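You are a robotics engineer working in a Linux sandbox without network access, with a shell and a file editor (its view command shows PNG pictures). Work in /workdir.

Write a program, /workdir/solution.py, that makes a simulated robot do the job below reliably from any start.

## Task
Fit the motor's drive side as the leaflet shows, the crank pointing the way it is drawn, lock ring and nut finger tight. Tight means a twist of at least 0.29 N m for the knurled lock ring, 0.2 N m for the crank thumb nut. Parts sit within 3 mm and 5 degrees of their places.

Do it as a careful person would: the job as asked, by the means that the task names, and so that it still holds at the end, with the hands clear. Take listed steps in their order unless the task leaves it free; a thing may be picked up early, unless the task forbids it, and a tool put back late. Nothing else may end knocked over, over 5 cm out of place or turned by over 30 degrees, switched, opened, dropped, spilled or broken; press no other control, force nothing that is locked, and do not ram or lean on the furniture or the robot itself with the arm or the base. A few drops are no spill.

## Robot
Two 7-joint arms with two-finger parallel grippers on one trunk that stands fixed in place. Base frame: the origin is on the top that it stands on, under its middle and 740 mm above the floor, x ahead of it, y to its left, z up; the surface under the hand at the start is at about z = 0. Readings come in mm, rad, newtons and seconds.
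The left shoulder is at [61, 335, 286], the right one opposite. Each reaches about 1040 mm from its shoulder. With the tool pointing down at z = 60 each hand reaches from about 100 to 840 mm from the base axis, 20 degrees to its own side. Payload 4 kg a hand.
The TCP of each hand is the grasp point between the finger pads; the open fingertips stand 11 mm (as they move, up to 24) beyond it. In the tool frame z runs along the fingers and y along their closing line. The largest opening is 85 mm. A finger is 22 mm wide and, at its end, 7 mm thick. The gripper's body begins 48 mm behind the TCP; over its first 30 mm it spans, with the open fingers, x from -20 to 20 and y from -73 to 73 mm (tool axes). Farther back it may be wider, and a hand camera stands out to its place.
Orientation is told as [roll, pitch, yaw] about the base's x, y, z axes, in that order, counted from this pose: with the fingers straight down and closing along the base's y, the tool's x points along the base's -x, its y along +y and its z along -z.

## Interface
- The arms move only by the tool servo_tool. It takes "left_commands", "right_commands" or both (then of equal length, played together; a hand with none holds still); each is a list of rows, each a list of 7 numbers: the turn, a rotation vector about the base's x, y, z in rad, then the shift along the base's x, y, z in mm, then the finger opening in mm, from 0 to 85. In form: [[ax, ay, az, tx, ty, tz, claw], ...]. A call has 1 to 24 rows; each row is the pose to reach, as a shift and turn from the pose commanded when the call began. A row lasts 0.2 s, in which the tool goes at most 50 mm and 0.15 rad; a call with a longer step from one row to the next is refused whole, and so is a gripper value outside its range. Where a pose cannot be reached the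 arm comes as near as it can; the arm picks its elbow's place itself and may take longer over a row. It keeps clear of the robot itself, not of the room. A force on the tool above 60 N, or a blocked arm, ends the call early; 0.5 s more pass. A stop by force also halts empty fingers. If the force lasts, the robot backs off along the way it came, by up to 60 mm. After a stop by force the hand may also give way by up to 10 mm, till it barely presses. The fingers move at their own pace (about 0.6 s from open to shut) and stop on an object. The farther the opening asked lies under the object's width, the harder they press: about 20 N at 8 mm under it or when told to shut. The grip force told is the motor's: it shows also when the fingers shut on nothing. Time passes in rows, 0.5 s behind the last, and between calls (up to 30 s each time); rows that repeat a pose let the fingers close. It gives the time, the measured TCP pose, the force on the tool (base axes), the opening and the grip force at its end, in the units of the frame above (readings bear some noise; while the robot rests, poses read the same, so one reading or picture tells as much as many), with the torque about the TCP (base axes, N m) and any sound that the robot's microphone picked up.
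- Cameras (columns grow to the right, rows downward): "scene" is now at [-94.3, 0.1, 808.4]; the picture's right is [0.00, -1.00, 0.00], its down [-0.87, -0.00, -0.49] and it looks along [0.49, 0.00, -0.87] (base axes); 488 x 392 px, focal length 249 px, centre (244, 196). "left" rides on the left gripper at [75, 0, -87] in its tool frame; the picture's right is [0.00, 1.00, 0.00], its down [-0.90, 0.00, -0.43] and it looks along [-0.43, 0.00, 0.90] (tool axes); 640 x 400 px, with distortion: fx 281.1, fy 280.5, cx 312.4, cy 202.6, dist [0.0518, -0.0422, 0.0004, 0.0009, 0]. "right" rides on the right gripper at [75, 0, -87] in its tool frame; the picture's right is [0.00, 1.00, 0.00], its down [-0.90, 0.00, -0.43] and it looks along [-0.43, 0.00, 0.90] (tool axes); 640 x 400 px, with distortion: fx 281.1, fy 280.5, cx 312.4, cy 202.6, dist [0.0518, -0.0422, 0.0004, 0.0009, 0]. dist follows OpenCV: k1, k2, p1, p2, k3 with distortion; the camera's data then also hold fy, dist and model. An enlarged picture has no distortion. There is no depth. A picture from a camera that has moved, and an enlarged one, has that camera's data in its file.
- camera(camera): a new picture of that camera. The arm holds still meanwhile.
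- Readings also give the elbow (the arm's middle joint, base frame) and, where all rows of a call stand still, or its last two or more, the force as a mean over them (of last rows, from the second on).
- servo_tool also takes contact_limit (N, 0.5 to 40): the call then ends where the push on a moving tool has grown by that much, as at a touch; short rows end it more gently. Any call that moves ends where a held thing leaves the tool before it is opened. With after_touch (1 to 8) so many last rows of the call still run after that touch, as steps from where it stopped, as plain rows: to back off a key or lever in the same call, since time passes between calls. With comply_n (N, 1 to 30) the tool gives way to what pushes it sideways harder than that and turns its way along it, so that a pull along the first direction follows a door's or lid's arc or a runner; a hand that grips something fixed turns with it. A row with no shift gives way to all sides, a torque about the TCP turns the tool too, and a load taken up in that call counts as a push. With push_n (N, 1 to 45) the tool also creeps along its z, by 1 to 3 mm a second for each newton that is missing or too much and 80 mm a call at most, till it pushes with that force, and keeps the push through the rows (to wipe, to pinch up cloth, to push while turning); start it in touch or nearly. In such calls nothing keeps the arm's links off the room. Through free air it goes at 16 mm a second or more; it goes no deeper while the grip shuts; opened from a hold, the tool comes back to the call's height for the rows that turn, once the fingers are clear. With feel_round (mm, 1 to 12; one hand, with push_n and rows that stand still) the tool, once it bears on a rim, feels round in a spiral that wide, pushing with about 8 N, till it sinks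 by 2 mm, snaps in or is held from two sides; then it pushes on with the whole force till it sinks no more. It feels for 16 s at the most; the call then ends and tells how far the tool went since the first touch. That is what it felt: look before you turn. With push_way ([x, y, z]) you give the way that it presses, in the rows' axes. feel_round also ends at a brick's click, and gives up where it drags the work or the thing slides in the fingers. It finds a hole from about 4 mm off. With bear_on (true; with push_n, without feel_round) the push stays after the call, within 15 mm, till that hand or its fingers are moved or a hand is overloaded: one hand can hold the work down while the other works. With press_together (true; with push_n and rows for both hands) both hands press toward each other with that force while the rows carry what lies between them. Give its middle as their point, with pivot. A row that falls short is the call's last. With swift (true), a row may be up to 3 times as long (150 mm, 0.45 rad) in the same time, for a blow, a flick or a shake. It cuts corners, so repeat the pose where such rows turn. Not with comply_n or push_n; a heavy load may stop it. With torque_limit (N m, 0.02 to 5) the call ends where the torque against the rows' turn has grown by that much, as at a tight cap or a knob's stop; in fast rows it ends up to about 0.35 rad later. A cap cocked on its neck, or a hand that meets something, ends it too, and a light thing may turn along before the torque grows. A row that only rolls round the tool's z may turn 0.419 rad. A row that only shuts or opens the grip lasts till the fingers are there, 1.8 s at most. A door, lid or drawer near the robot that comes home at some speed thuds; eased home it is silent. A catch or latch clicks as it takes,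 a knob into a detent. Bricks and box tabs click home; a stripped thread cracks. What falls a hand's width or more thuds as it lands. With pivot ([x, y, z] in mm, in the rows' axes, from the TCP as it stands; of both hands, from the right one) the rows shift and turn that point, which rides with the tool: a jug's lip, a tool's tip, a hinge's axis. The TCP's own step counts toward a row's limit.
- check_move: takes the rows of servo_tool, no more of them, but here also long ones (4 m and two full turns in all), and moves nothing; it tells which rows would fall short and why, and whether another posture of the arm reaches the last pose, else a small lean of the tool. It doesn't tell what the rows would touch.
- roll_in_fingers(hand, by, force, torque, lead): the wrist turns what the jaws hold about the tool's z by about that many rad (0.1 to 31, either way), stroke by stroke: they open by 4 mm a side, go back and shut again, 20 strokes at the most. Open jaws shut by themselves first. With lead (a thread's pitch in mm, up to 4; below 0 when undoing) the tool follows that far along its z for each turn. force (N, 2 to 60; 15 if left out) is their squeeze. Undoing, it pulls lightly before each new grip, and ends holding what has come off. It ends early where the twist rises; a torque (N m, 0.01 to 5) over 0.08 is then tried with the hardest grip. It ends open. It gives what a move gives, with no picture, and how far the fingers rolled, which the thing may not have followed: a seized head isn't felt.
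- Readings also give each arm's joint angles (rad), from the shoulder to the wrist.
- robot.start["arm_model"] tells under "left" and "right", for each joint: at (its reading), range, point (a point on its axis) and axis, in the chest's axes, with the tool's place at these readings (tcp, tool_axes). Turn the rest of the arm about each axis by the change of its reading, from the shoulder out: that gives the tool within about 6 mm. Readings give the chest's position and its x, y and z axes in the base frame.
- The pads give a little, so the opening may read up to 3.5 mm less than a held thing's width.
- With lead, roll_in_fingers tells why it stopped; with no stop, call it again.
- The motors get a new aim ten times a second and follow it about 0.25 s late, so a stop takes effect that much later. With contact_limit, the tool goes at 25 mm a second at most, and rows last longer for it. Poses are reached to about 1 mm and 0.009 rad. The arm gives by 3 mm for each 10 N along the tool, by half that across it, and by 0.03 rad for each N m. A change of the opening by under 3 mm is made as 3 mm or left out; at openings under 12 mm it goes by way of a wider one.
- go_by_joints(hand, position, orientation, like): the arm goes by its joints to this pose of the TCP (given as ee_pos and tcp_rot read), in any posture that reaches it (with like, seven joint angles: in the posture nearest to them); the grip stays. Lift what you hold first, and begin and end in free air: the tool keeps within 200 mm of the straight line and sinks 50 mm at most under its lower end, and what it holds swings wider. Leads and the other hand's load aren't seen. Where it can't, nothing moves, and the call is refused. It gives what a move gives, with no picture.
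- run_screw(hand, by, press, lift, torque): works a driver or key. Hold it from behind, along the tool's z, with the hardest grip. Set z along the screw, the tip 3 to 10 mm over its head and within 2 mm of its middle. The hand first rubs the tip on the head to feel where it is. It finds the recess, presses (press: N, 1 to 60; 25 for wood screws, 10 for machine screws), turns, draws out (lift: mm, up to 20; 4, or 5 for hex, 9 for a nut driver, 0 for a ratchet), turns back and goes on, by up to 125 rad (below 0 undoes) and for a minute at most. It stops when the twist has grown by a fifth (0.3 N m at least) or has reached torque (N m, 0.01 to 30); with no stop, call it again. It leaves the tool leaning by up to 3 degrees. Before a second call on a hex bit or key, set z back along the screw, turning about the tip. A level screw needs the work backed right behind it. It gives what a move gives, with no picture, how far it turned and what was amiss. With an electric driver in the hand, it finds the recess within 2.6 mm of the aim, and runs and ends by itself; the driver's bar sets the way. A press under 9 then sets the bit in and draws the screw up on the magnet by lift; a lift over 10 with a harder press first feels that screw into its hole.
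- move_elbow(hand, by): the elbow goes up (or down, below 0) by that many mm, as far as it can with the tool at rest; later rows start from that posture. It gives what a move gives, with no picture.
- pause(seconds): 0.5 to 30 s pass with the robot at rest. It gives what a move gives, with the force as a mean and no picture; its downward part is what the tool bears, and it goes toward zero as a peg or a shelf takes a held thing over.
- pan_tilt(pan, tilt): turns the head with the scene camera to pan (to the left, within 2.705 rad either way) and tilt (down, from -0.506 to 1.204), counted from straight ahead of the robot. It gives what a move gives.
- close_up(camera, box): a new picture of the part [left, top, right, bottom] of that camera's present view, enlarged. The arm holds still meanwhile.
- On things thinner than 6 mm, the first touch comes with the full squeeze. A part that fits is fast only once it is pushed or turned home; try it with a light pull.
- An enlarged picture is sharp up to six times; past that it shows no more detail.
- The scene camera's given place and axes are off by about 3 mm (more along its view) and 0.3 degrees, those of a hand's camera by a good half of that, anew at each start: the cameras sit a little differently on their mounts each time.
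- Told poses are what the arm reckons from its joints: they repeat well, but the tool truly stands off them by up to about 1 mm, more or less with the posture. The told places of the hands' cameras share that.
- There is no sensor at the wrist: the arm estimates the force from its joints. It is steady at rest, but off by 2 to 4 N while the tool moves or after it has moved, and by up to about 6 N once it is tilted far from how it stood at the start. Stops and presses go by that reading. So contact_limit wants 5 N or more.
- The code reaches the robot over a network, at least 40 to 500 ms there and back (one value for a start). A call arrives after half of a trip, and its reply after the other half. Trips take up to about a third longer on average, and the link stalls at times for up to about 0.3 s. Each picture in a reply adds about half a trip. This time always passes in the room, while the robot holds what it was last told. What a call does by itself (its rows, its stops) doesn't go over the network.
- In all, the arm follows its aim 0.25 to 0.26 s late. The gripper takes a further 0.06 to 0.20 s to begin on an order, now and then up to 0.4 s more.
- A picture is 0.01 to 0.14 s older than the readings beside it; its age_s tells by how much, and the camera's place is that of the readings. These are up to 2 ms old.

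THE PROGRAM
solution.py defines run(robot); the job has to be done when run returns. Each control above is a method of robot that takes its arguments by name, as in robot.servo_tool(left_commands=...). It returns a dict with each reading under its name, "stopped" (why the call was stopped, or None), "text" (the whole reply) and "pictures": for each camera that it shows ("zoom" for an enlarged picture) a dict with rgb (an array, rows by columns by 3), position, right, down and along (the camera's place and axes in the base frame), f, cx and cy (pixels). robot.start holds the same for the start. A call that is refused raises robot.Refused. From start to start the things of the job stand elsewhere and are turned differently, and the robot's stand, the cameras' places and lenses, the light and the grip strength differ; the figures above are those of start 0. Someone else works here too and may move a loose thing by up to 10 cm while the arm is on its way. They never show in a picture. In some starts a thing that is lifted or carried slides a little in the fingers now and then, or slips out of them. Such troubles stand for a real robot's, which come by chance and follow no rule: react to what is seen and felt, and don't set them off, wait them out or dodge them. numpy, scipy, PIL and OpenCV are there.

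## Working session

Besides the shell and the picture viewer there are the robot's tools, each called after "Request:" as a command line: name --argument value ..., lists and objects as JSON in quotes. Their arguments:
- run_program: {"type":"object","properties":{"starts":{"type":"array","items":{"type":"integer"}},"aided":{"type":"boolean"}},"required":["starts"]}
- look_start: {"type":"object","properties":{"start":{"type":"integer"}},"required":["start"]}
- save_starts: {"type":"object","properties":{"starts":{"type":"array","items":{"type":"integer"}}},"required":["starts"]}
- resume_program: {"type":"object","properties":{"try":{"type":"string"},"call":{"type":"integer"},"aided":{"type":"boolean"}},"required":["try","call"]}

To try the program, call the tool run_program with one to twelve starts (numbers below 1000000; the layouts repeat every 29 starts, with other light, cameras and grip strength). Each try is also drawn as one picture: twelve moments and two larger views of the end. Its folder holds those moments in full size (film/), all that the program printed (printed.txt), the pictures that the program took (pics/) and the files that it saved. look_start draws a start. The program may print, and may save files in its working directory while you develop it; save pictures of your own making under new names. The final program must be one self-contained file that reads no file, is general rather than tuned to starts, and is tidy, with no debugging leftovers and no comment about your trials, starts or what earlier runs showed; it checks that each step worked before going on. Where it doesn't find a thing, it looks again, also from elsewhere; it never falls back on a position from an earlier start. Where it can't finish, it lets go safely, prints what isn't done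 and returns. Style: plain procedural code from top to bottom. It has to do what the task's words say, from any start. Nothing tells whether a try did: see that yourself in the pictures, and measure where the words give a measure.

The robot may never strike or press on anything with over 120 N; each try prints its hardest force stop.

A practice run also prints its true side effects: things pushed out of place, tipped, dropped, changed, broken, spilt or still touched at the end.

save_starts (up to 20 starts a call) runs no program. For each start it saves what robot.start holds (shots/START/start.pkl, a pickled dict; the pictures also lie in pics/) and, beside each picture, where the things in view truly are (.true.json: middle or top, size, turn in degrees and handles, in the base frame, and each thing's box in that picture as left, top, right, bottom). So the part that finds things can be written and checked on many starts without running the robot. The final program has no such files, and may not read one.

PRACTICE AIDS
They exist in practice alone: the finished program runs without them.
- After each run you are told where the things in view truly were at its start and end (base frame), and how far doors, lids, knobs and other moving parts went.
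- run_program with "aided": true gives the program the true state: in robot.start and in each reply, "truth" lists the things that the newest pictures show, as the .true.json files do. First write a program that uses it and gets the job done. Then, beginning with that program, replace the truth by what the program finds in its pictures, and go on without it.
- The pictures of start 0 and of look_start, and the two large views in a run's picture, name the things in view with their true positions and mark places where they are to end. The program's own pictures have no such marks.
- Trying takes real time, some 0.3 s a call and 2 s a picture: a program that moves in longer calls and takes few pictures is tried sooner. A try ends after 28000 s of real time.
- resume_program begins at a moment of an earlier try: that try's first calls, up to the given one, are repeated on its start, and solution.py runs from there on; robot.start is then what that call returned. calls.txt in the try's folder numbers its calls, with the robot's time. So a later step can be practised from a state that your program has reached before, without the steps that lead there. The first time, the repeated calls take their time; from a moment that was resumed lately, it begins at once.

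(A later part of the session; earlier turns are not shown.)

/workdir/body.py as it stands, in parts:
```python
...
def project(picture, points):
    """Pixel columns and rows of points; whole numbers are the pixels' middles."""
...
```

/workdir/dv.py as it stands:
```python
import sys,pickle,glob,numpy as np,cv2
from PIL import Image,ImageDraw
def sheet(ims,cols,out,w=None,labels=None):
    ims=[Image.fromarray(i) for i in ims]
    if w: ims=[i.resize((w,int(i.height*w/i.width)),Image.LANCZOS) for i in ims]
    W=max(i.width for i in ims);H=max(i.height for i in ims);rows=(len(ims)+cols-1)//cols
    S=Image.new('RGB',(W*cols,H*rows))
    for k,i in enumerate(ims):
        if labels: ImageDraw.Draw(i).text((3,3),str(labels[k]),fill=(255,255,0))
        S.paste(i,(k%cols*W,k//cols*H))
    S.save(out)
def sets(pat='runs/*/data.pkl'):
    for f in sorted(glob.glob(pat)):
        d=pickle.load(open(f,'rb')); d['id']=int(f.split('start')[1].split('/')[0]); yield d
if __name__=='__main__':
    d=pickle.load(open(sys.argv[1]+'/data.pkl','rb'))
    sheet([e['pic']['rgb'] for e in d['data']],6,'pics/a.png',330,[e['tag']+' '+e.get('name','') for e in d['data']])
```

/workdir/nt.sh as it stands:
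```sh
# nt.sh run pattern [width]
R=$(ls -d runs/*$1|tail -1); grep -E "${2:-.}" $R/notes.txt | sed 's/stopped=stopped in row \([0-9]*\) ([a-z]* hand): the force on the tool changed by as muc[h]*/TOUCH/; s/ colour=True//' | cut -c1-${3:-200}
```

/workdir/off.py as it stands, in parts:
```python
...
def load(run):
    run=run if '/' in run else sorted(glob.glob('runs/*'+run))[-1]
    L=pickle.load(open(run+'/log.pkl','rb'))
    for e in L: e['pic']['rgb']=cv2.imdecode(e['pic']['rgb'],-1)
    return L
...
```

Request:
run_program --starts '[0,33,36,13,3,30,34,39]' --aided true

```text
start 0: the program ran to its end; ended at 240 s after 151 calls; force stops 0; side effects: drive ring is still touched; picture: runs/027_start0/film.png
truly, at the start (base frame, mm): dust seal middle [134.0, 231.0, 5.0], turned -19.0 degrees; chainring spacer middle [285.0, -140.0, 14.0], turned -90.0 degrees; dished chainring middle [400.0, 279.0, 21.0], turned 87.0 degrees; chain guard middle [361.0, -331.0, 20.0], turned 120.0 degrees; spindle bush middle [165.0, -300.0, 5.0], turned 49.0 degrees; short crank middle [275.0, 151.0, 18.0], turned -90.0 degrees; knurled lock ring middle [127.0, -134.0, 6.0], turned -114.0 degrees; crank thumb nut middle [251.0, -9.0, 16.0], turned -114.0 degrees; cradled motor middle [405.0, -5.0, 113.0], turned -90.0 degrees; drive kit board middle [375.0, -10.0, 5.0], turned -90.0 degrees; motor leaflet middle [625.0, 256.0, 133.0], turned -90.0 degrees
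truly, at the end (base frame, mm): dust seal middle [404.0, -34.0, 132.0], turned -22.0 degrees; chainring spacer middle [404.0, -34.0, 141.0], turned -90.0 degrees; dished chainring middle [404.0, -35.0, 148.0], turned 89.0 degrees; chain guard middle [361.0, -331.0, 20.0], turned 120.0 degrees; spindle bush middle [165.0, -300.0, 5.0], turned 49.0 degrees; short crank middle [275.0, 151.0, 18.0], turned -90.0 degrees; knurled lock ring middle [127.0, -134.0, 6.0], turned -114.0 degrees; crank thumb nut middle [251.0, -9.0, 16.0], turned -114.0 degrees; cradled motor middle [404.0, -5.0, 113.0], turned -90.0 degrees; drive kit board middle [375.0, -10.0, 5.0], turned -90.0 degrees; motor leaflet middle [625.0, 256.0, 133.0], turned -90.0 degrees
END fitted 2 t 239 real 509 cpu 21

start 33: the program ran to its end; ended at 194 s after 155 calls; force stops 0; side effects: none; picture: runs/027_start33/film.png
truly, at the start (base frame, mm): dust seal middle [158.0, 290.0, 5.0], turned -106.0 degrees; chainring spacer middle [164.0, -164.0, 5.0], turned -112.0 degrees; dished chainring middle [415.0, 307.0, 21.0], turned -106.0 degrees; chain guard middle [460.0, -327.0, 20.0], turned -97.0 degrees; spindle bush middle [278.0, -378.0, 10.0], turned -69.0 degrees; short crank middle [199.0, 181.0, 15.0], turned 180.0 degrees; knurled lock ring middle [289.0, -161.0, 15.0], turned 140.0 degrees; crank thumb nut middle [161.0, -73.0, 7.0], turned 78.0 degrees; cradled motor middle [405.0, -5.0, 113.0], turned -90.0 degrees; motor leaflet middle [632.0, 250.0, 133.0], turned -90.0 degrees; drive kit board middle [375.0, -10.0, 5.0], turned -90.0 degrees
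truly, at the end (base frame, mm): dust seal middle [406.0, -35.0, 158.0], turned -12.0 degrees; chainring spacer middle [164.0, -164.0, 5.0], turned -112.0 degrees; dished chainring middle [415.0, 307.0, 21.0], turned -106.0 degrees; chain guard middle [460.0, -327.0, 20.0], turned -97.0 degrees; spindle bush middle [278.0, -378.0, 10.0], turned -69.0 degrees; short crank middle [199.0, 181.0, 15.0], turned 180.0 degrees; knurled lock ring middle [289.0, -161.0, 15.0], turned 140.0 degrees; crank thumb nut middle [161.0, -73.0, 7.0], turned 78.0 degrees; motor leaflet middle [632.0, 250.0, 133.0], turned -90.0 degrees; cradled motor middle [405.0, -5.0, 113.0], turned -90.0 degrees
END fitted 0 t 194 real 368 cpu 34

start 36: the program ran to its end; ended at 764 s after 310 calls; force stops 0; side effects: none; picture: runs/027_start36/film.png
truly, at the start (base frame, mm): dust seal middle [296.0, 385.0, 5.0], turned -172.0 degrees; chainring spacer middle [276.0, 50.0, 14.0], turned 134.0 degrees; dished chainring middle [407.0, 240.0, 21.0], turned -3.0 degrees; chain guard middle [429.0, -314.0, 20.0], turned 68.0 degrees; spindle bush middle [158.0, -325.0, 5.0], turned 146.0 degrees; short crank middle [211.0, 176.0, 16.0], turned -170.0 degrees; knurled lock ring middle [202.0, -227.0, 6.0], turned 161.0 degrees; crank thumb nut middle [135.0, -64.0, 7.0], turned 36.0 degrees; cradled motor middle [405.0, -5.0, 113.0], turned -90.0 degrees; drive kit board middle [375.0, -10.0, 5.0], turned -90.0 degrees; motor leaflet middle [623.0, 242.0, 133.0], turned -90.0 degrees
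truly, at the end (base frame, mm): dust seal middle [405.0, -35.0, 131.0], turned 96.0 degrees; chainring spacer middle [405.0, -34.0, 140.0], turned 119.0 degrees; dished chainring middle [405.0, -35.0, 143.0], turned -30.0 degrees; chain guard middle [405.0, -35.0, 154.0], turned 30.0 degrees; spindle bush middle [405.0, -35.0, 182.0], turned 69.0 degrees; short crank middle [401.0, -109.0, 196.0], turned -93.0 degrees; knurled lock ring middle [405.0, -35.0, 171.0], turned 72.0 degrees; crank thumb nut middle [405.0, -35.0, 212.0], turned -22.0 degrees; motor leaflet middle [623.0, 242.0, 133.0], turned -90.0 degrees; cradled motor middle [405.0, -5.0, 113.0], turned -90.0 degrees
END fitted 8 t 764 real 1824 cpu 49

start 13: the program ran to its end; ended at 388 s after 206 calls; force stops 0; side effects: none; picture: runs/027_start13/film.png
truly, at the start (base frame, mm): dust seal middle [229.0, 338.0, 10.0], turned 92.0 degrees; chainring spacer middle [251.0, -140.0, 14.0], turned -113.0 degrees; dished chainring middle [431.0, 303.0, 21.0], turned 90.0 degrees; chain guard middle [432.0, -257.0, 20.0], turned -90.0 degrees; spindle bush middle [237.0, -338.0, 12.0], turned -88.0 degrees; short crank middle [226.0, 177.0, 17.0], turned -146.0 degrees; knurled lock ring middle [232.0, -223.0, 12.0], turned -91.0 degrees; crank thumb nut middle [233.0, -47.0, 12.0], turned -135.0 degrees; cradled motor middle [405.0, -5.0, 113.0], turned -90.0 degrees; motor leaflet middle [625.0, 260.0, 133.0], turned -90.0 degrees; drive kit board middle [375.0, -10.0, 5.0], turned -90.0 degrees
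truly, at the end (base frame, mm): dust seal middle [405.0, -35.0, 131.0], turned 174.0 degrees; chainring spacer middle [405.0, -35.0, 140.0], turned -112.0 degrees; dished chainring middle [405.0, -35.0, 143.0], turned 30.0 degrees; chain guard middle [405.0, -35.0, 154.0], turned -30.0 degrees; spindle bush middle [236.0, -338.0, 12.0], turned -88.0 degrees; short crank middle [226.0, 177.0, 17.0], turned -146.0 degrees; knurled lock ring middle [405.0, -35.0, 171.0], turned 174.0 degrees; crank thumb nut middle [232.0, -47.0, 12.0], turned -136.0 degrees; drive kit board middle [375.0, -10.0, 5.0], turned -90.0 degrees; cradled motor middle [405.0, -5.0, 113.0], turned -90.0 degrees; motor leaflet middle [625.0, 260.0, 133.0], turned -90.0 degrees
END fitted 5 t 388 real 883 cpu 27

start 3: the program ran to its end; ended at 38 s after 22 calls; force stops 0; side effects: none; picture: runs/027_start3/film.png
truly, at the start (base frame, mm): dust seal middle [207.0, 568.0, 5.0], turned -169.0 degrees; chainring spacer middle [286.0, 146.0, 14.0], turned 134.0 degrees; dished chainring middle [415.0, 425.0, 21.0], turned -78.0 degrees; chain guard middle [430.0, -119.0, 20.0], turned 145.0 degrees; short crank middle [275.0, 351.0, 18.0], turned -90.0 degrees; knurled lock ring middle [152.0, 110.0, 6.0], turned 27.0 degrees; crank thumb nut middle [220.0, 326.0, 7.0], turned -13.0 degrees; cradled motor middle [405.0, 194.0, 113.0], turned -90.0 degrees; drive kit board middle [375.0, 190.0, 5.0], turned -90.0 degrees; motor leaflet middle [632.0, 445.0, 133.0], turned -91.0 degrees
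truly, at the end (base frame, mm): dust seal middle [207.0, 568.0, 5.0], turned -169.0 degrees; chainring spacer middle [286.0, 146.0, 14.0], turned 134.0 degrees; dished chainring middle [415.0, 425.0, 21.0], turned -78.0 degrees; chain guard middle [430.0, -119.0, 20.0], turned 145.0 degrees; spindle bush middle [143.0, -164.0, 5.0], turned 132.0 degrees; short crank middle [275.0, 351.0, 18.0], turned -90.0 degrees; knurled lock ring middle [152.0, 110.0, 6.0], turned 27.0 degrees; crank thumb nut middle [220.0, 326.0, 7.0], turned -13.0 degrees; motor leaflet middle [632.0, 445.0, 133.0], turned -91.0 degrees; cradled motor middle [405.0, 194.0, 113.0], turned -90.0 degrees
CRASH ght arm was stopped: stopped in row 18 (right hand): the arm was blocked (upper arm on something outside); the commanded pose is now the measured one

END fitted 0 t 38 real 57 cpu 3

start 30: the program ran to its end; ended at 787 s after 284 calls; force stops 0; side effects: none; picture: runs/027_start30/film.png
truly, at the start (base frame, mm): dust seal middle [147.0, 234.0, 5.0], turned 171.0 degrees; chainring spacer middle [308.0, -171.0, 14.0], turned 10.0 degrees; dished chainring middle [415.0, 225.0, 21.0], turned -78.0 degrees; chain guard middle [501.0, -284.0, 20.0], turned 1.0 degrees; spindle bush middle [161.0, -335.0, 5.0], turned -2.0 degrees; short crank middle [283.0, 176.0, 18.0], turned -99.0 degrees; knurled lock ring middle [173.0, -131.0, 6.0], turned -63.0 degrees; crank thumb nut middle [234.0, 24.0, 12.0], turned -158.0 degrees; cradled motor middle [405.0, -6.0, 113.0], turned -90.0 degrees; motor leaflet middle [625.0, 260.0, 133.0], turned -90.0 degrees; drive kit board middle [375.0, -10.0, 5.0], turned -90.0 degrees
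truly, at the end (base frame, mm): dust seal middle [405.0, -35.0, 131.0], turned 172.0 degrees; chainring spacer middle [404.0, -35.0, 140.0], turned 23.0 degrees; dished chainring middle [405.0, -35.0, 143.0], turned -90.0 degrees; chain guard middle [405.0, -35.0, 154.0], turned 30.0 degrees; short crank middle [401.0, -109.0, 196.0], turned -93.0 degrees; knurled lock ring middle [405.0, -35.0, 171.0], turned -83.0 degrees; crank thumb nut middle [405.0, -35.0, 212.0], turned 92.0 degrees; motor leaflet middle [625.0, 260.0, 133.0], turned -90.0 degrees; cradled motor middle [405.0, -6.0, 113.0], turned -90.0 degrees
END fitted 8 t 787 real 1894 cpu 33

start 34: the program ran to its end; ended at 177 s after 133 calls; force stops 0; side effects: none; picture: runs/027_start34/film.png
truly, at the start (base frame, mm): dust seal middle [285.0, 290.0, 14.0], turned -90.0 degrees; chainring spacer middle [295.0, 16.0, 14.0], turned 94.0 degrees; dished chainring middle [415.0, 225.0, 21.0], turned -78.0 degrees; chain guard middle [438.0, -277.0, 20.0], turned -71.0 degrees; spindle bush middle [233.0, -308.0, 10.0], turned -58.0 degrees; short crank middle [275.0, 151.0, 18.0], turned -90.0 degrees; knurled lock ring middle [95.0, -91.0, 6.0], turned 104.0 degrees; crank thumb nut middle [231.0, 8.0, 11.0], turned 79.0 degrees; motor leaflet middle [625.0, 260.0, 133.0], turned -90.0 degrees; cradled motor middle [405.0, -6.0, 113.0], turned -90.0 degrees; drive kit board middle [375.0, -10.0, 5.0], turned -90.0 degrees
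truly, at the end (base frame, mm): dust seal middle [401.0, -36.0, 168.0], turned 165.0 degrees; chainring spacer middle [295.0, 16.0, 14.0], turned 94.0 degrees; dished chainring middle [415.0, 225.0, 21.0], turned -78.0 degrees; chain guard middle [438.0, -277.0, 20.0], turned -71.0 degrees; spindle bush middle [233.0, -308.0, 10.0], turned -58.0 degrees; short crank middle [275.0, 151.0, 18.0], turned -90.0 degrees; knurled lock ring middle [95.0, -91.0, 6.0], turned 104.0 degrees; crank thumb nut middle [231.0, 8.0, 11.0], turned 79.0 degrees; motor leaflet middle [625.0, 260.0, 133.0], turned -90.0 degrees; cradled motor middle [405.0, -6.0, 113.0], turned -90.0 degrees
END fitted 0 t 176 real 309 cpu 25

start 39: the program ran to its end; ended at 229 s after 152 calls; force stops 0; side effects: drive ring is still touched; picture: runs/027_start39/film.png
truly, at the start (base frame, mm): dust seal middle [237.0, 327.0, 13.0], turned 6.0 degrees; chainring spacer middle [271.0, -119.0, 14.0], turned 87.0 degrees; dished chainring middle [400.0, 270.0, 21.0], turned 180.0 degrees; chain guard middle [415.0, -245.0, 20.0], turned -107.0 degrees; short crank middle [211.0, 137.0, 16.0], turned -176.0 degrees; knurled lock ring middle [252.0, -210.0, 15.0], turned 162.0 degrees; crank thumb nut middle [241.0, 31.0, 16.0], turned 133.0 degrees; motor leaflet middle [625.0, 260.0, 133.0], turned -90.0 degrees; cradled motor middle [405.0, -5.0, 113.0], turned -90.0 degrees; drive kit board middle [375.0, -10.0, 5.0], turned -90.0 degrees
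truly, at the end (base frame, mm): dust seal middle [405.0, -34.0, 132.0], turned 82.0 degrees; chainring spacer middle [405.0, -34.0, 141.0], turned 86.0 degrees; dished chainring middle [405.0, -34.0, 148.0], turned 149.0 degrees; chain guard middle [415.0, -244.0, 20.0], turned -107.0 degrees; spindle bush middle [182.0, -362.0, 5.0], turned -97.0 degrees; short crank middle [210.0, 138.0, 16.0], turned -175.0 degrees; knurled lock ring middle [252.0, -209.0, 15.0], turned 162.0 degrees; crank thumb nut middle [241.0, 32.0, 16.0], turned 133.0 degrees; cradled motor middle [405.0, -4.0, 113.0], turned -90.0 degrees; drive kit board middle [375.0, -9.0, 5.0], turned -90.0 degrees; motor leaflet middle [625.0, 260.0, 133.0], turned -90.0 degrees
END fitted 2 t 228 real 456 cpu 22
```

```bash
cd /workdir; for s in 36 30; do echo == $s; sh nt.sh 027_start$s "TROUBLE|roll|crank|nut" 470 | grep -v survey| tail -22 | sed 's/ | true/ |/' | awk '{ if ($3=="roll") print substr($0,1,470); else print substr($0,1,190)}'; done
```

```text
== 36
206 #29 TROUBLE the right arm was stopped: stopped in row 7 (right hand): the held thing left the tool; the commanded pose is now the measured one 
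265 #39 TROUBLE the right arm was stopped: stopped in row 4 (right hand): the held thing left the tool; the commanded pose is now the measured one 
391 #49 roll [404.1 -36.1 189.5] tilt(0.4 -0.1) yaw 10.3 text=t: 390.6 left_ee_pos: [330.5, 303.6, 379.5] left_tcp_rot: [0.002, -0.002, -1.573] left_ft_force: [0.3, -0.9, 0.7] left_mean force: [0.36, -0.98, 0.78] left_wrist_torque: [0.18, 0.02, -0.03] left_opening: 58.8 left_grasp_force: 0.1 left_joint angles: [0.529, -0.12, 0.377, 1.731, 0.044, 1.522, -1.724] left_elbow: [21.1, 359.1, 703 torque=[0.06, -0.18, 0.12] opening=68.00 
458 #49 roll [403.6 -35.8 188.1] tilt(0.3 -0.2) yaw 167.9 text=t: 457.6 left_ee_pos: [330.5, 303.6, 379.5] left_tcp_rot: [0.002, -0.002, -1.573] left_ft_force: [0.4, -1.1, 1.1] left_mean force: [0.41, -1.06, 1.08] left_wrist_torque: [0.22, 0.02, -0.07] left_opening: 58.8 left_grasp_force: 0.0 left_joint angles: [0.527, -0.12, 0.375, 1.731, 0.044, 1.522, -1.724] left_elbow: [21.1, 359.1, 703 torque=[0.09, 0.02, -0.05] opening=68.00 
519 #60 sight crank [281.4 187.6 2.4] tilt(-1.2 -1.3) yaw -169.4 0.48  | [210.0, 176.0, 16.0] t4 y-170.0 err [-1.5 -1.9 -6. ]
523 #61 sight crank [283.1 187.4 9.4] tilt(-1.4 -3.5) yaw -169.7 0.52  | [210.0, 176.0, 16.0] t4 y-170.0 err [-0.1 -1.6 -1.8]
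527 #62 sight crank [283.1 187.3 9.8] tilt(-1.6 -3.6) yaw -169.7 0.55  | [210.0, 176.0, 16.0] t4 y-170.0 err [-0.2 -1.7 -1.5]
533 #63 hold crank [283.5 187.2 59.7] tilt(-1.7 -3.5) yaw -169.6 0.46 kept=0.46 moved=[0.3 0.3 0.6] tilt(0.1 -0.0) yaw -0.0 pitch=0.25  | [211.0, 176.0, 66.0] t4 y-170.0 err [-0.7 -1.9 -1.4]
539 #64 hold crank [404.1 -37.5 230.1] tilt(0.8 0.4) yaw -89.8 0.48 kept=0.48 moved=[-0.6 -0.6 -1.6] tilt(0.0 0.8) yaw 0.1 pitch=0.95  | [405.0, -110.0, 238.0] t2 y-90.0 err [-0.5 -1.6  0.1]
543 #65 hold crank [404.2 -36.4 187.0] tilt(0.9 -0.1) yaw -89.1 0.50 kept=0.50 moved=[0.1 -0.2 0.2] tilt(-0.2 0.7) yaw -0.2 pitch=1.58  | [406.0, -109.0, 195.0] t1 y-89.0 err [-0.6 -1.5 -0.1
548 #66 on spindle crank [404.8 -36.0 188.0] tilt(3.6 -1.7) yaw -90.0 0.50 home=0.39  | [405.0, -109.0, 192.0] t4 y-90.0 err [-0.4 -1.4  0.4]
558 #67 sight nut [135.7 -64.7 2.7] tilt(-0.1 -1.1) yaw -0.0 0.58  | [135.0, -64.0, 7.0] t0 y36.0 err [ 0.5 -0.7  2.7]
562 #68 sight nut [136.2 -64.9 2.4] tilt(0.0 -0.1) yaw 0.0 0.62  | [135.0, -64.0, 7.0] t0 y36.0 err [ 1.2 -0.9  2.4]
568 #69 hold nut [134.5 -65.8 50.1] tilt(0.9 -0.7) yaw 0.0 0.65 kept=0.65 moved=[-0.5 0.1 0.6] tilt(0.8 0.9) yaw -0.0 pitch=1.25  | [135.0, -65.0, 58.0] t0 y36.0 err [-0.6 -0.9 -0.9]
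573 #70 hold nut [403.9 -36.4 227.1] tilt(0.4 0.1) yaw -0.1 0.67 kept=0.67 moved=[-0.6 0.1 -0.1] tilt(0.4 -0.2) yaw -0.0 pitch=1.46  | [405.0, -35.0, 235.0] t1 y36.0 err [-1.1 -1.5 -0.9]
577 #71 hold nut [404.7 -35.9 211.7] tilt(1.0 -1.1) yaw 0.0 0.65 kept=0.65 moved=[0.3 0.0 -0.0] tilt(0.5 1.4) yaw -0.0 pitch=2.79  | [405.0, -35.0, 219.0] t0 y35.0 err [-0.4 -1.  -0.3]
641 #71 roll [405.2 -34.9 232.9] tilt(-0.9 0.8) yaw -65.3 text=t: 641.1 left_ee_pos: [405.2, -34.9, 232.9] left_tcp_rot: [-0.02, -0.009, -1.139] left_ft_force: [0.2, -1.1, -0.4] left_mean force: [0.09, -1.06, -0.45] left_wrist_torque: [0.23, -0.1, -0.08] left_opening: 41.2 left_grasp_force: 0.1 left_joint angles: [0.234, 0.759, -1.093, 1.388, 0.651, 1.377, 2.96] left_elbow: [340.0, 272.1, 5 torque=[0.23, -0.1, -0.08] opening=41.20 
713 #71 roll [405.0 -34.8 230.3] tilt(-0.3 0.6) yaw -65.5 text=t: 712.8 left_ee_pos: [405.0, -34.8, 230.3] left_tcp_rot: [-0.012, 0.0, -1.143] left_ft_force: [-0.4, -0.1, 0.9] left_mean force: [-0.38, -0.22, 0.86] left_wrist_torque: [0.07, -0.05, -0.1] left_opening: 41.2 left_grasp_force: 0.0 left_joint angles: [0.251, 0.754, -1.065, 1.388, 0.644, 1.375, 2.967] left_elbow: [337.0, 268.0, 59 torque=[0.07, -0.05, -0.1] opening=41.20 
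755 #71 roll [405.4 -35.1 228.7] tilt(0.5 0.5) yaw -23.8 text=t: 754.7 left_ee_pos: [405.4, -35.1, 228.7] left_tcp_rot: [0.004, 0.011, -0.415] left_ft_force: [0.1, 1.3, -1.0] left_mean force: [0.12, 1.16, -0.82] left_wrist_torque: [0.03, 0.02, -0.21] left_opening: 40.8 left_grasp_force: 0.1 left_joint angles: [0.333, 0.686, -0.874, 1.382, 0.52, 1.325, 2.332] left_elbow: [310.9, 251.0, 615. torque=[0.03, 0.02, -0.21] opening=40.80 
758 #72 on spindle nut [403.8 -35.0 206.5] tilt(-0.3 -0.4) yaw -89.9 0.59 home=0.47  | [405.0, -35.0, 212.0] t0 y-22.0 err [-1.2  0.1  1.5]
== 30
337 #38 roll [404.5 -35.4 191.0] tilt(-0.4 0.3) yaw -71.0 text=t: 336.6 left_ee_pos: [404.5, -35.4, 191.0] left_tcp_rot: [-0.007, -0.005, -1.239] left_ft_force: [-1.1, 1.0, -1.0] left_mean force: [-1.04, 0.97, -1.03] left_wrist_torque: [0.07, -0.14, 0.03] left_opening: 68.0 left_grasp_force: 0.1 left_joint angles: [0.248, 0.799, -1.058, 1.464, 0.702, 1.285, 3.011] left_elbow: [350.9, 265.1, torque=[0.07, -0.14, 0.03] opening=68.00 
390 #38 roll [404.4 -35.7 190.9] tilt(-0.3 0.7) yaw 69.7 text=t: 390.2 left_ee_pos: [404.4, -35.7, 190.9] left_tcp_rot: [0.01, 0.009, 1.216] left_ft_force: [-0.4, 0.3, -1.1] left_mean force: [-0.4, 0.15, -1.01] left_wrist_torque: [0.1, -0.19, 0.0] left_opening: 68.0 left_grasp_force: 0.0 left_joint angles: [0.527, 0.611, -0.464, 1.466, 0.272, 1.136, 0.892] left_elbow: [270.0, 215.0, 632.0] torque=[0.1, -0.19, 0.0] opening=68.00 
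473 #49 sight crank [294.6 248.4 6.0] tilt(-1.1 -0.1) yaw -99.3 0.66  | [283.0, 176.0, 18.0] t0 y-99.0 err [-0.3 -0.5 -1.6]
477 #50 sight crank [294.8 248.4 7.2] tilt(-0.8 -1.0) yaw -99.3 0.65  | [283.0, 176.0, 18.0] t0 y-99.0 err [-0.3 -0.5 -1. ]
485 #51 hold crank [294.3 248.7 56.6] tilt(-0.5 0.4) yaw -99.4 0.59 kept=0.59 moved=[-0.2 -0.5 1.3] tilt(0.3 -0.6) yaw -0.4 pitch=0.93  | [283.0, 176.0, 67.0] t0 y-99.0 err [-0.8 -0.2 -0.7]
490 #52 hold crank [404.1 -35.7 229.0] tilt(0.3 -0.0) yaw -90.0 0.56 kept=0.56 moved=[0.4 0.1 -0.1] tilt(0.2 0.4) yaw -0.1 pitch=0.85  | [405.0, -109.0, 238.0] t1 y-90.0 err [-1.  -0.8 -0.5]
495 #53 hold crank [404.0 -35.3 185.9] tilt(0.4 0.2) yaw -90.0 0.57 kept=0.57 moved=[-0.0 -0.2 -0.0] tilt(0.1 0.4) yaw 0.0 pitch=0.86  | [405.0, -109.0, 195.0] t1 y-90.0 err [-1.1 -0.4 -0.6]
500 #54 on spindle crank [404.2 -35.2 186.3] tilt(3.5 0.4) yaw -90.2 0.66 home=0.49  | [405.0, -109.0, 192.0] t4 y-90.0 err [-1.1 -0.6 -1.2]
517 #55 sight nut [237.7 24.7 8.9] tilt(0.0 -47.8) yaw -0.0 0.53  | [233.0, 24.0, 12.0] t48 y-158.0 err [-0.5  0.7  1.6]
521 #56 sight nut [233.0 24.6 8.0] tilt(0.2 -28.9) yaw -0.0 0.61  | [233.0, 24.0, 12.0] t48 y-158.0 err [-3.4  0.6  2.1]
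526 #57 sight nut [233.1 24.6 7.9] tilt(0.5 -30.8) yaw 0.0 0.63  | [233.0, 24.0, 12.0] t48 y-158.0 err [-3.5  0.5  1.9]
533 #58 hold nut [235.8 24.8 59.0] tilt(1.1 -44.0) yaw 0.7 0.62 kept=0.41 moved=[-0.3 0.6 0.7] tilt(-0.2 -13.1) yaw -0.7 pitch=36.86  | [234.0, 25.0, 63.0] t48 y-159.0 err [-3.  -0.3  1.1]
548 #59 sight nut [131.0 60.3 3.7] tilt(0.3 -0.2) yaw 0.0 0.53  | [130.0, 59.0, 7.0] t0 y149.0 err [1.  1.3 3.7]
552 #60 sight nut [130.7 60.5 2.0] tilt(-0.1 0.2) yaw 0.0 0.55  | [130.0, 59.0, 7.0] t0 y149.0 err [0.7 1.5 2. ]
559 #61 hold nut [130.2 59.6 50.9] tilt(0.1 -0.0) yaw -0.0 0.60 kept=0.60 moved=[0.7 -0.1 -0.7] tilt(0.0 0.1) yaw 0.0 pitch=0.31  | [130.0, 59.0, 57.0] t0 y149.0 err [0.2 0.6 0.9]
565 #62 hold nut [404.6 -34.5 227.8] tilt(0.1 -0.1) yaw -0.0 0.55 kept=0.55 moved=[-0.4 0.3 0.0] tilt(-0.0 0.0) yaw 0.0 pitch=0.36  | [405.0, -35.0, 234.0] t0 y149.0 err [-0.4  0.5  0.8]
569 #63 hold nut [405.2 -33.9 213.2] tilt(0.3 -0.1) yaw 0.3 0.50 kept=0.50 moved=[0.6 0.0 -0.3] tilt(0.1 -0.0) yaw 0.0 pitch=0.28  | [405.0, -35.0, 219.0] t0 y149.0 err [0.2 1.  1.2]
637 #63 roll [405.3 -35.0 236.1] tilt(0.6 -0.0) yaw 10.4 text=t: 637.0 left_ee_pos: [330.0, 303.9, 380.3] left_tcp_rot: [0.004, 0.003, -1.564] left_ft_force: [-0.5, 0.3, -0.5] left_mean force: [-0.47, 0.19, -0.43] left_wrist_torque: [0.11, -0.17, 0.07] left_opening: 40.8 left_grasp_force: 0.1 left_joint angles: [-0.264, -0.101, -0.311, 1.712, -0.028, 1.522, -1.623] left_elbow: [15.1, 324.1 torque=[-0.45, 0.11, 0.0] opening=41.20 
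698 #63 roll [405.0 -34.9 233.7] tilt(0.3 -0.4) yaw 10.7 text=t: 698.0 left_ee_pos: [330.0, 303.9, 380.3] left_tcp_rot: [0.004, 0.003, -1.564] left_ft_force: [-0.5, 0.4, -0.4] left_mean force: [-0.39, 0.39, -0.41] left_wrist_torque: [0.09, -0.17, 0.08] left_opening: 40.8 left_grasp_force: 0.1 left_joint angles: [-0.264, -0.101, -0.311, 1.712, -0.028, 1.522, -1.623] left_elbow: [15.1, 324.1 torque=[-0.05, 0.24, -0.11] opening=41.20 
778 #63 roll [404.4 -34.9 231.6] tilt(0.3 -0.3) yaw 162.9 text=t: 777.9 left_ee_pos: [330.0, 303.9, 380.3] left_tcp_rot: [0.004, 0.003, -1.564] left_ft_force: [-0.6, 0.1, -0.3] left_mean force: [-0.56, 0.02, -0.37] left_wrist_torque: [0.15, -0.16, 0.08] left_opening: 40.8 left_grasp_force: 0.0 left_joint angles: [-0.264, -0.101, -0.311, 1.712, -0.028, 1.522, -1.623] left_elbow: [15.1, 324.1 torque=[-0.07, -0.04, 0.14] opening=41.50 
782 #64 on spindle nut [404.8 -35.0 204.4] tilt(-0.5 -0.2) yaw -89.9 0.69 home=0.55  | [405.0, -35.0, 212.0] t0 y92.0 err [-0.2  0.1 -0.6]
```

```bash
cd /workdir && for s in 0 39; do echo == $s; sh nt.sh 027_start$s "." 200 | grep -A14 "on spindle spacer" | tail -12; done; for s in 33 34; do echo == $s; sh nt.sh 027_start$s "." 200 | grep -A16 -m1 "shut" ; done; echo == 13; sh nt.sh 027_start13 . 200 | tail -8; tail -25 runs/027_start3/notes.txt | cut -c1-200
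```

```text
== 0
175 #21 hover left [399.5 280.0 163.3] tilt(0.0 -0.0) yaw 86.6 choices=95 best=1.49 lean=0.00 elbow=-23.25 
177 #22 sight chainring [400.1 279.7 9.5] tilt(0.3 0.4) yaw 26.6 0.62  | true [400.0, 279.0, 21.0] t0 y87.0 err [0.2 0.6 0. ]
181 #22 feel_to short=0.57 stopped= force=[-0.6, 0.4, 1.0] 
182 #22 shut opening=55.90 force=19.80 
184 #23 hold chainring [399.9 279.3 58.4] tilt(0.5 0.4) yaw 26.7 0.58 kept=0.58 moved=[0.1 -0.0 0.5] tilt(-0.4 -0.4) yaw -0.1 pitch=0.61  | true [400.0, 279.0, 70.0] t0 y87.0 err [-0.1  0.2 -0.1]
190 #24 hold chainring [404.4 -34.6 227.8] tilt(-1.2 -0.3) yaw 30.1 0.55 kept=0.55 moved=[-0.5 0.7 0.3] tilt(0.2 1.1) yaw 0.1 pitch=0.99  | true [405.0, -35.0, 239.0] t1 y90.0 err [-0.7  0.7  0.3]
196 #24 feel_to short=0.70 stopped= force=[3.3, 1.1, -0.5] 
196 #25 hold chainring [404.7 -33.8 135.4] tilt(1.2 -0.2) yaw 30.3 0.56 kept=0.56 moved=[0.5 -0.2 -0.5] tilt(0.0 -1.1) yaw -0.1 pitch=0.40  | true [405.0, -35.0, 147.0] t1 y90.0 err [-0.3  0.9 -0.1]
196 #25 lowered [404.7 -33.8 135.4] tilt(1.2 -0.2) yaw 30.3 enough=134.50 
200 #25 feel_to short=0.92 stopped= force=[3.4, 2.0, -0.5] 
200 #26 hold chainring [404.6 -34.2 136.1] tilt(-0.3 0.2) yaw 29.8 0.56 kept=0.56 moved=[-0.1 -0.3 -0.1] tilt(-0.0 0.0) yaw -0.0 pitch=0.39  | true [405.0, -35.0, 148.0] t1 y90.0 err [-0.4  0.8 -0.4]
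200 #26 lowered [404.6 -34.2 136.1] tilt(-0.3 0.2) yaw 29.8 enough=134.50 
== 39
169 #21 hover left [400.5 269.4 163.3] tilt(0.0 0.0) yaw -90.6 choices=103 best=1.75 lean=0.00 elbow=-17.38 
171 #22 sight chainring [400.3 269.3 8.7] tilt(0.0 0.9) yaw 59.3 0.62  | true [400.0, 270.0, 21.0] t0 y180.0 err [ 0.4 -0.7 -0.8]
174 #22 feel_to short=0.38 stopped= force=[-1.5, 1.8, -0.4] 
176 #22 shut opening=56.10 force=24.20 
177 #23 hold chainring [401.4 268.9 58.4] tilt(-0.2 0.3) yaw 59.4 0.61 kept=0.61 moved=[-0.4 0.9 1.0] tilt(0.4 -0.2) yaw 0.6 pitch=0.33  | true [401.0, 270.0, 70.0] t0 y180.0 err [ 0.4 -1.1 -0.1]
183 #24 hold chainring [405.2 -36.0 227.7] tilt(-0.4 0.1) yaw 29.9 0.55 kept=0.55 moved=[0.2 0.1 -0.5] tilt(0.2 -0.3) yaw -0.2 pitch=0.55  | true [405.0, -35.0, 240.0] t1 y150.0 err [ 0.2 -0.9 -0.8]
189 #24 feel_to short=0.60 stopped= force=[-2.4, 0.8, 1.3] 
189 #25 hold chainring [405.2 -35.5 135.6] tilt(0.2 -0.4) yaw 29.6 0.59 kept=0.59 moved=[0.0 -0.3 -0.6] tilt(-0.3 0.5) yaw 0.0 pitch=0.33  | true [405.0, -34.0, 147.0] t1 y150.0 err [ 0.2 -1.6  0.1]
189 #25 lowered [405.2 -35.5 135.6] tilt(0.2 -0.4) yaw 29.6 enough=134.50 
192 #25 feel_to short=0.39 stopped= force=[0.3, -1.7, 1.2] 
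192 #26 hold chainring [405.0 -35.6 135.5] tilt(-0.1 -0.0) yaw 30.0 0.58 kept=0.58 moved=[0.0 0.2 0.2] tilt(0.1 -0.1) yaw 0.0 pitch=0.29  | true [405.0, -34.0, 147.0] t0 y150.0 err [ 0.  -1.6  0. ]
192 #26 lowered [405.0 -35.6 135.5] tilt(-0.1 -0.0) yaw 30.0 enough=134.50 
== 33
85 #13 shut opening=24.50 force=27.90 
93 #13 set down [337.4 426.8 61.1] tilt(-34.9 -9.5) yaw -75.0 choices=169 
96 #13 feel_to short=3.96 TOUCH force=[-0.3, 0.9, 2.7] 
100 #13 hover left [339.9 419.4 144.5] tilt(0.0 -0.0) yaw -75.0 choices=148 best=2.77 lean=0.00 elbow=-68.65 
100 #14 sight seal [339.6 418.0 0.8] tilt(-0.3 0.0) yaw 0.0 0.78  | true [340.0, 418.0, 5.0] t0 y-16.0 err [-0.4  0.1  0.3]
101 #14 hover left [339.7 417.7 144.5] tilt(-0.0 -0.0) yaw -75.0 choices=148 best=1.60 lean=0.00 elbow=-68.66 
102 #15 sight seal [339.5 417.8 0.6] tilt(-0.2 -0.1) yaw -0.0 0.79  | true [340.0, 418.0, 5.0] t0 y-16.0 err [-0.5 -0.2  0.1]
105 #15 feel_to short=0.62 stopped= force=[-0.9, 0.4, 1.2] 
107 #15 shut opening=24.50 force=29.70 
116 #15 feel_to short=0.79 stopped= force=[-0.1, 0.2, 2.4] 
118 #15 TROUBLE the seal has not sprung round 
123 #17 survey chainring [417.7 308.7 5.4] tilt(0.4 0.1) yaw 14.1 0.74  | true [415.0, 307.0, 21.0] t0 y-106.0 err [ 2.7  1.6 -4.1]
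123 #17 survey guard [463.2 -326.8 5.7] tilt(0.4 0.5) yaw 23.0 0.71  | true [460.0, -327.0, 20.0] t1 y-97.0 err [ 3.3  0.1 -3.3]
123 #17 survey seal None 0.00 
123 #17 survey lock ring [294.2 -162.1 2.0] tilt(-1.5 -3.5) yaw 0.0 0.64  | true [289.0, -161.0, 15.0] t0 y140.0 err [ 4.9 -1.  -7.6]
123 #17 survey nut [163.6 -72.8 6.4] tilt(-1.5 -17.4) yaw -2.6 0.79  | true [161.0, -73.0, 7.0] t0 y78.0 err [0.5 0.3 6.1]
123 #17 survey bush [278.9 -373.8 6.0] tilt(33.5 5.2) yaw 1.5 0.53  | true [278.0, -378.0, 10.0] t26 y-69.0 err [ 1.3  1.7 -0.2]
== 34
60 #9 shut opening=24.40 force=35.10 
66 #9 set down [342.0 416.2 61.2] tilt(10.3 6.0) yaw 119.8 choices=305 
68 #9 feel_to short=5.82 TOUCH force=[-1.2, 0.0, 1.9] 
72 #9 hover left [340.3 419.6 144.5] tilt(0.0 -0.0) yaw 120.0 choices=150 best=1.78 lean=0.00 elbow=45.86 
72 #10 sight seal [340.1 420.7 0.0] tilt(-0.1 -0.2) yaw 0.0 0.81  | true [341.0, 421.0, 5.0] t0 y179.0 err [-0.9 -0.3 -0.5]
73 #10 hover left [340.1 420.7 144.5] tilt(-0.0 -0.0) yaw 120.0 choices=149 best=1.37 lean=0.00 elbow=45.57 
75 #11 sight seal [340.1 420.3 0.4] tilt(-0.3 -0.3) yaw 0.0 0.82  | true [341.0, 421.0, 5.0] t0 y179.0 err [-1.  -0.7 -0.1]
77 #11 feel_to short=0.40 stopped= force=[-2.0, 0.4, 0.4] 
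79 #11 shut opening=24.00 force=39.90 
89 #11 feel_to short=0.68 stopped= force=[-0.2, 0.5, -1.3] 
91 #11 TROUBLE the seal has not sprung round 
97 #13 survey chainring [416.0 223.9 5.3] tilt(-0.5 0.3) yaw 41.9 0.72  | true [415.0, 225.0, 21.0] t0 y-78.0 err [ 1.1 -1.  -4.3]
97 #13 survey guard [439.4 -279.7 8.3] tilt(-0.7 0.0) yaw 49.3 0.75  | true [438.0, -277.0, 20.0] t0 y-71.0 err [ 1.4 -2.5 -0.7]
97 #13 survey seal None 0.00 
97 #13 survey lock ring [97.8 -93.4 -1.5] tilt(-7.6 -16.8) yaw -1.5 0.81  | true [95.0, -91.0, 6.0] t0 y104.0 err [ 1.2 -1.7 -2.2]
97 #13 survey nut [232.5 6.9 3.2] tilt(0.3 -21.0) yaw 0.1 0.84  | true [231.0, 8.0, 11.0] t39 y79.0 err [-1.  -1.1 -1.3]
97 #13 survey bush [237.6 -314.0 3.1] tilt(-11.7 -27.4) yaw -3.4 0.71  | true [233.0, -308.0, 10.0] t28 y-58.0 err [ 2.6 -5.1 -3. ]
== 13
307 #44 roll [404.8 -34.4 189.9] tilt(-0.5 0.0) yaw 10.8 text=t: 306.6 left_ee_pos: [330.7, 304.5, 380.1] left_tcp_rot: [-0.005, -0.003, -1.575] left_ft_force: [0.3, -0.1, 0.0] left_mean force: [0.31,
375 #44 roll [405.4 -35.1 189.3] tilt(-0.4 0.1) yaw 136.3 text=t: 375.1 left_ee_pos: [330.7, 304.5, 380.1] left_tcp_rot: [-0.005, -0.003, -1.575] left_ft_force: [0.2, 0.1, -0.1] left_mean force: [0.2,
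378 #45 on spindle lock ring [405.9 -35.6 166.0] tilt(-0.2 -0.4) yaw -89.6 0.71 home=0.57  | true [405.0, -35.0, 171.0] t0 y174.0 err [ 0.8 -0.6  0.5]
383 #45 hover right [334.1 -340.1 108.4] tilt(0.0 46.0) yaw 180.0 choices=1 best=107.74 lean=46.00 elbow=54.15 
383 #46 sight bush [226.9 -338.3 2.6] tilt(-0.8 -32.7) yaw 0.0 0.61  | true [236.0, -338.0, 12.0] t35 y-88.0 err [-11.6  -0.2  -5.7]
383 #46 TROUBLE no way leads there 
385 #46 TROUBLE no way leads there 
386 #46 TROUBLE no way leads there 
11 #2 calibrate left [404.3 160.9 -1.0] tilt(-0.1 0.0) yaw -89.5 0.64 
18 #3 calibrate left [404.8 168.7 -0.8] tilt(-0.1 -0.0) yaw -90.1 0.63 
18 #3 spindle left [404.6 164.8 0.0] tilt(-0.0 0.0) yaw -89.8 error=[3.67, -1.4, -0.87] 
26 #4 calibrate right [404.1 166.7 -0.7] tilt(-0.0 0.2) yaw -89.9 0.64 
33 #5 calibrate right [404.4 163.1 -0.3] tilt(-0.0 -0.0) yaw -89.6 0.57 
33 #5 spindle right [404.2 164.9 0.0] tilt(-0.0 0.0) yaw -89.7 error=[-1.11, -1.39, -0.49] 
Traceback (most recent call last):
  File "solution.py", line 1264, in run
    try: _run(robot)
         ~~~~^^^^^^^
  File "solution.py", line 1221, in run
    survey(PARTS)
    ~~~~~~^^^^^^^
  File "solution.py", line 893, in survey
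    for pictures in outlooks():
                    ~~~~~~~~^^
  File "solution.py", line 877, in outlooks
    park(hand)
    ~~~~^^^^^^
  File "solution.py", line 738, in park
    follow(hand, way)
    ~~~~~~^^^^^^^^^^^
  File "solution.py", line 167, in follow
    raise Trouble("the %s arm was stopped: %s" % (hand, stopped))
<run_path>.Trouble: the right arm was stopped: stopped in row 18 (right hand): the arm was blocked (upper arm on something outside); the commanded pose is now the measured one
```

View /workdir/runs/027_start36/film.png

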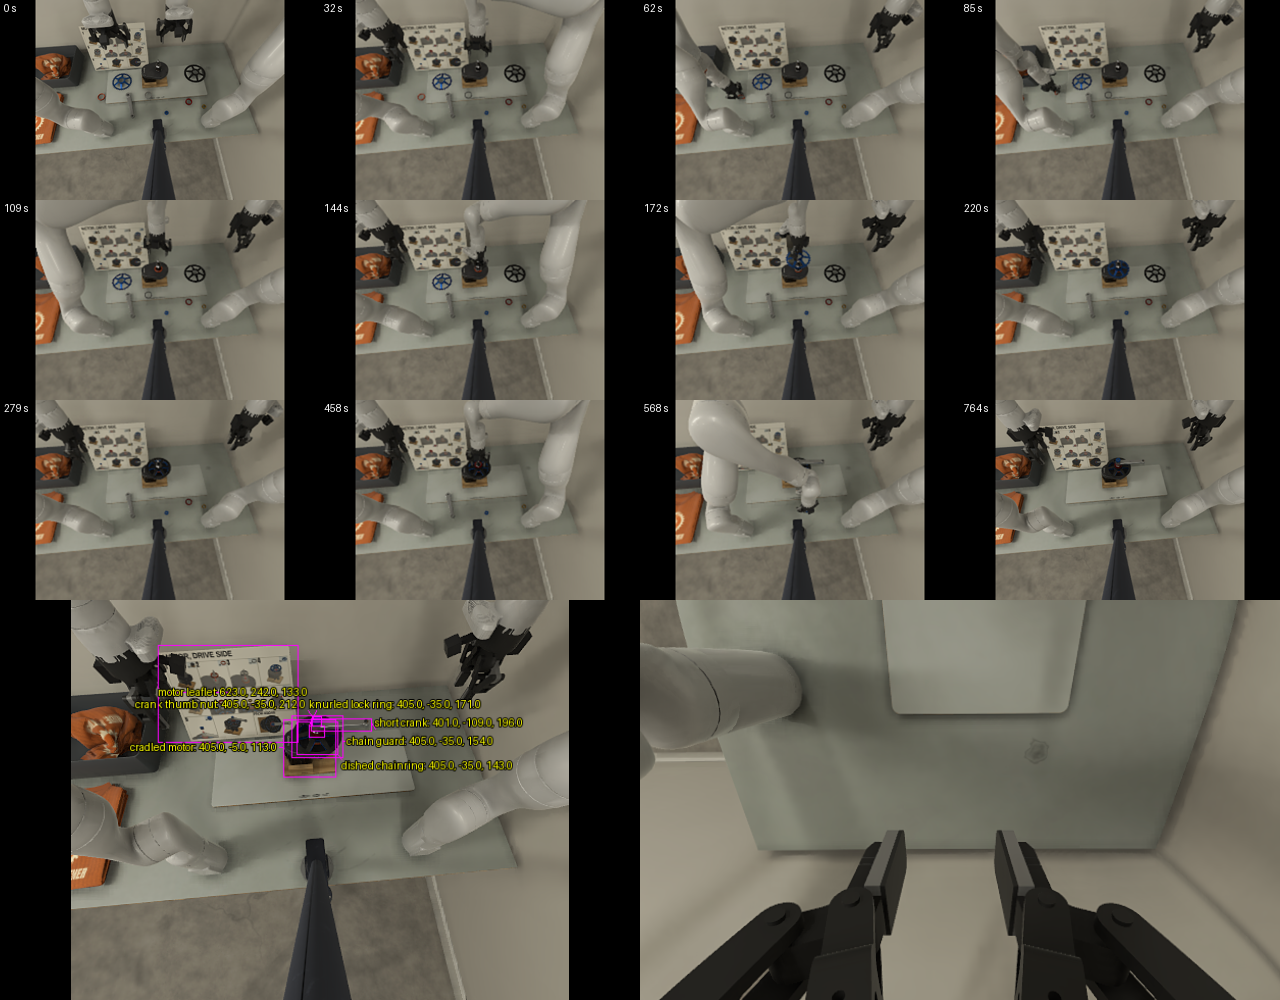

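View /workdir/runs/027_start3/film.png

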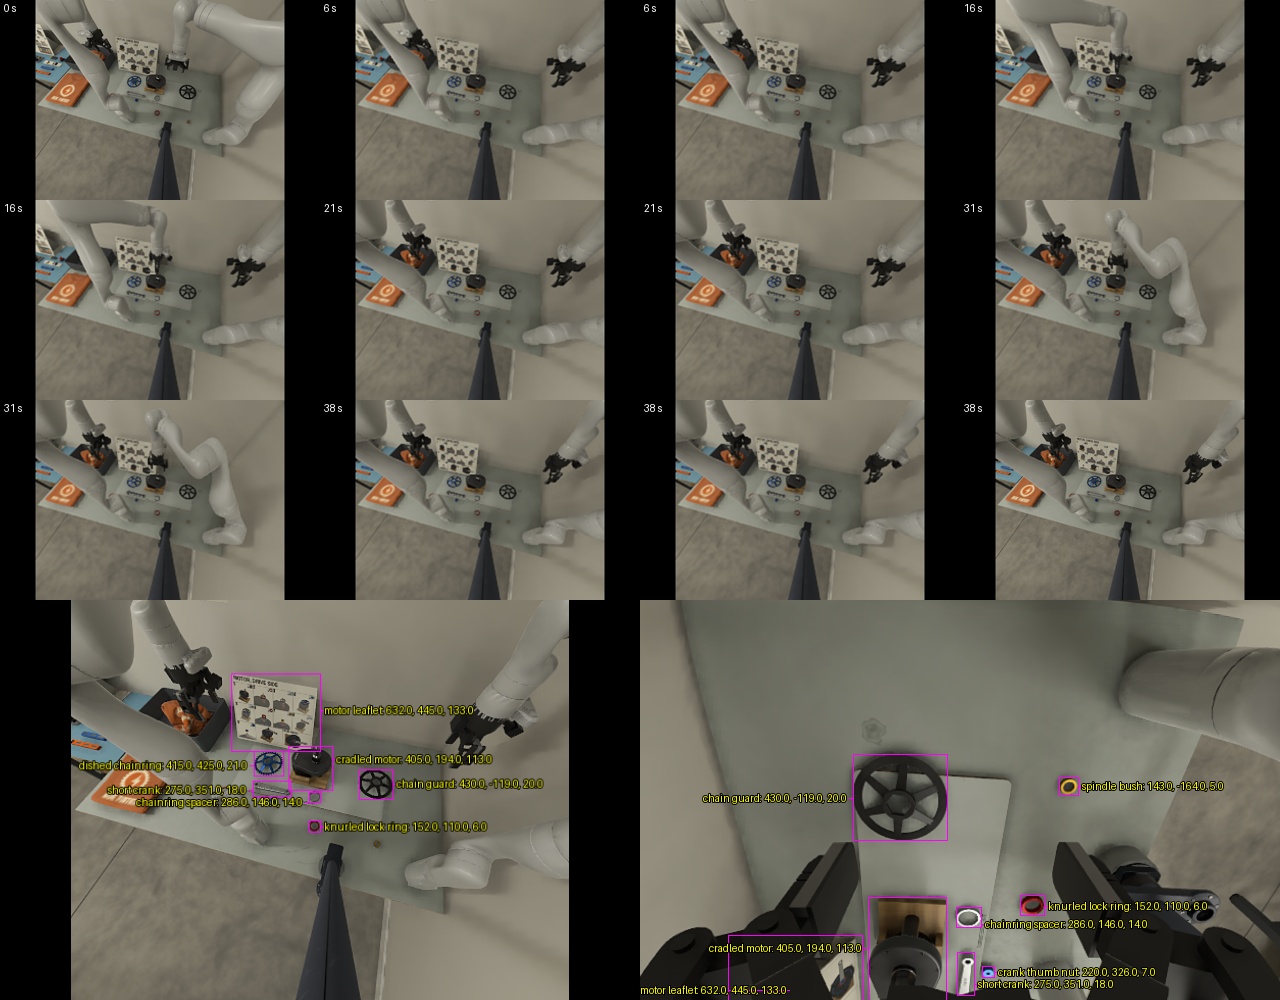

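```bash
cd /workdir && cat > w1.py <<'E'
exec(open('off.py').read())
ims=[];lab=[]
for s in range(29):
    t=json.load(open(glob.glob('shots/%d/pics/*scene*.true.json'%s)[0])); t=t if isinstance(t,list) else [v for v in t.values() if isinstance(v,list)][0]
    m=[o for o in t if o['name']=='cradled motor']
    c=m[0]['centre'] if m else None
    d=pickle.load(open('shots/%d/start.pkl'%s,'rb'))
    print(s,c and c[:2],np.round(d['right_elbow']).tolist(),end=' | ')
    if s in(3,0) or (c and abs(c[1])>150 and len(ims)<4):
        pic=d['pictures']['scene']; im=cv2.resize(pic['rgb'],None,fx=2,fy=2,interpolation=cv2.INTER_CUBIC)
        for dy,col in((-600,(255,0,0)),(-700,(0,255,0)),(-800,(0,0,255))):
            for z in(-740,0):
                for x in range(-400,900,40):
                    p=project(pic,[x,c[1]-30+dy,z])*2+.5; cv2.circle(im,(int(p[0]),int(p[1])),2 if z else 1,col,-1)
        ims.append(im); lab.append(s)
sheet(ims,2,'pics/a.png',None,lab)
E
python3 w1.py
```

```text
0 [405.0, -5.0] [179.0, -371.0, 687.0] | 1 [405.0, -5.0] [166.0, -416.0, 684.0] | 2 [405.0, -5.0] [174.0, -373.0, 689.0] | 3 [405.0, 194.0] [177.0, -206.0, 671.0] | 4 [405.0, -6.0] [180.0, -385.0, 686.0] | 5 [405.0, -6.0] [109.0, -301.0, 703.0] | 6 [405.0, -6.0] [113.0, -306.0, 703.0] | 7 [405.0, -6.0] [119.0, -297.0, 701.0] | 8 [405.0, -6.0] [115.0, -322.0, 703.0] | 9 [305.0, 94.0] [156.0, -257.0, 689.0] | 10 [405.0, -6.0] [182.0, -405.0, 682.0] | 11 [355.0, -55.0] [47.0, -344.0, 706.0] | 12 [355.0, 44.0] [208.0, -250.0, 671.0] | 13 [405.0, -5.0] [180.0, -387.0, 685.0] | 14 [405.0, -5.0] [182.0, -355.0, 688.0] | 15 [405.0, 95.0] [177.0, -213.0, 673.0] | 16 [405.0, -105.0] [157.0, -521.0, 648.0] | 17 [355.0, -55.0] [210.0, -471.0, 653.0] | 18 [405.0, -56.0] [42.0, -355.0, 706.0] | 19 [405.0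, -6.0] [180.0, -364.0, 688.0] | 20 [405.0, 45.0] [171.0, -229.0, 679.0] | 21 [405.0, -6.0] [85.0, -331.0, 706.0] | 22 [355.0, 44.0] [153.0, -272.0, 692.0] | 23 [405.0, -6.0] [137.0, -300.0, 698.0] | 24 [405.0, -5.0] [173.0, -398.0, 685.0] | 25 [405.0, -6.0] [221.0, -307.0, 674.0] | 26 [405.0, -106.0] [157.0, -522.0, 648.0] | 27 [355.0, -56.0] [124.0, -320.0, 702.0] | 28 [355.0, 45.0] [143.0, -270.0, 694.0] | 
```

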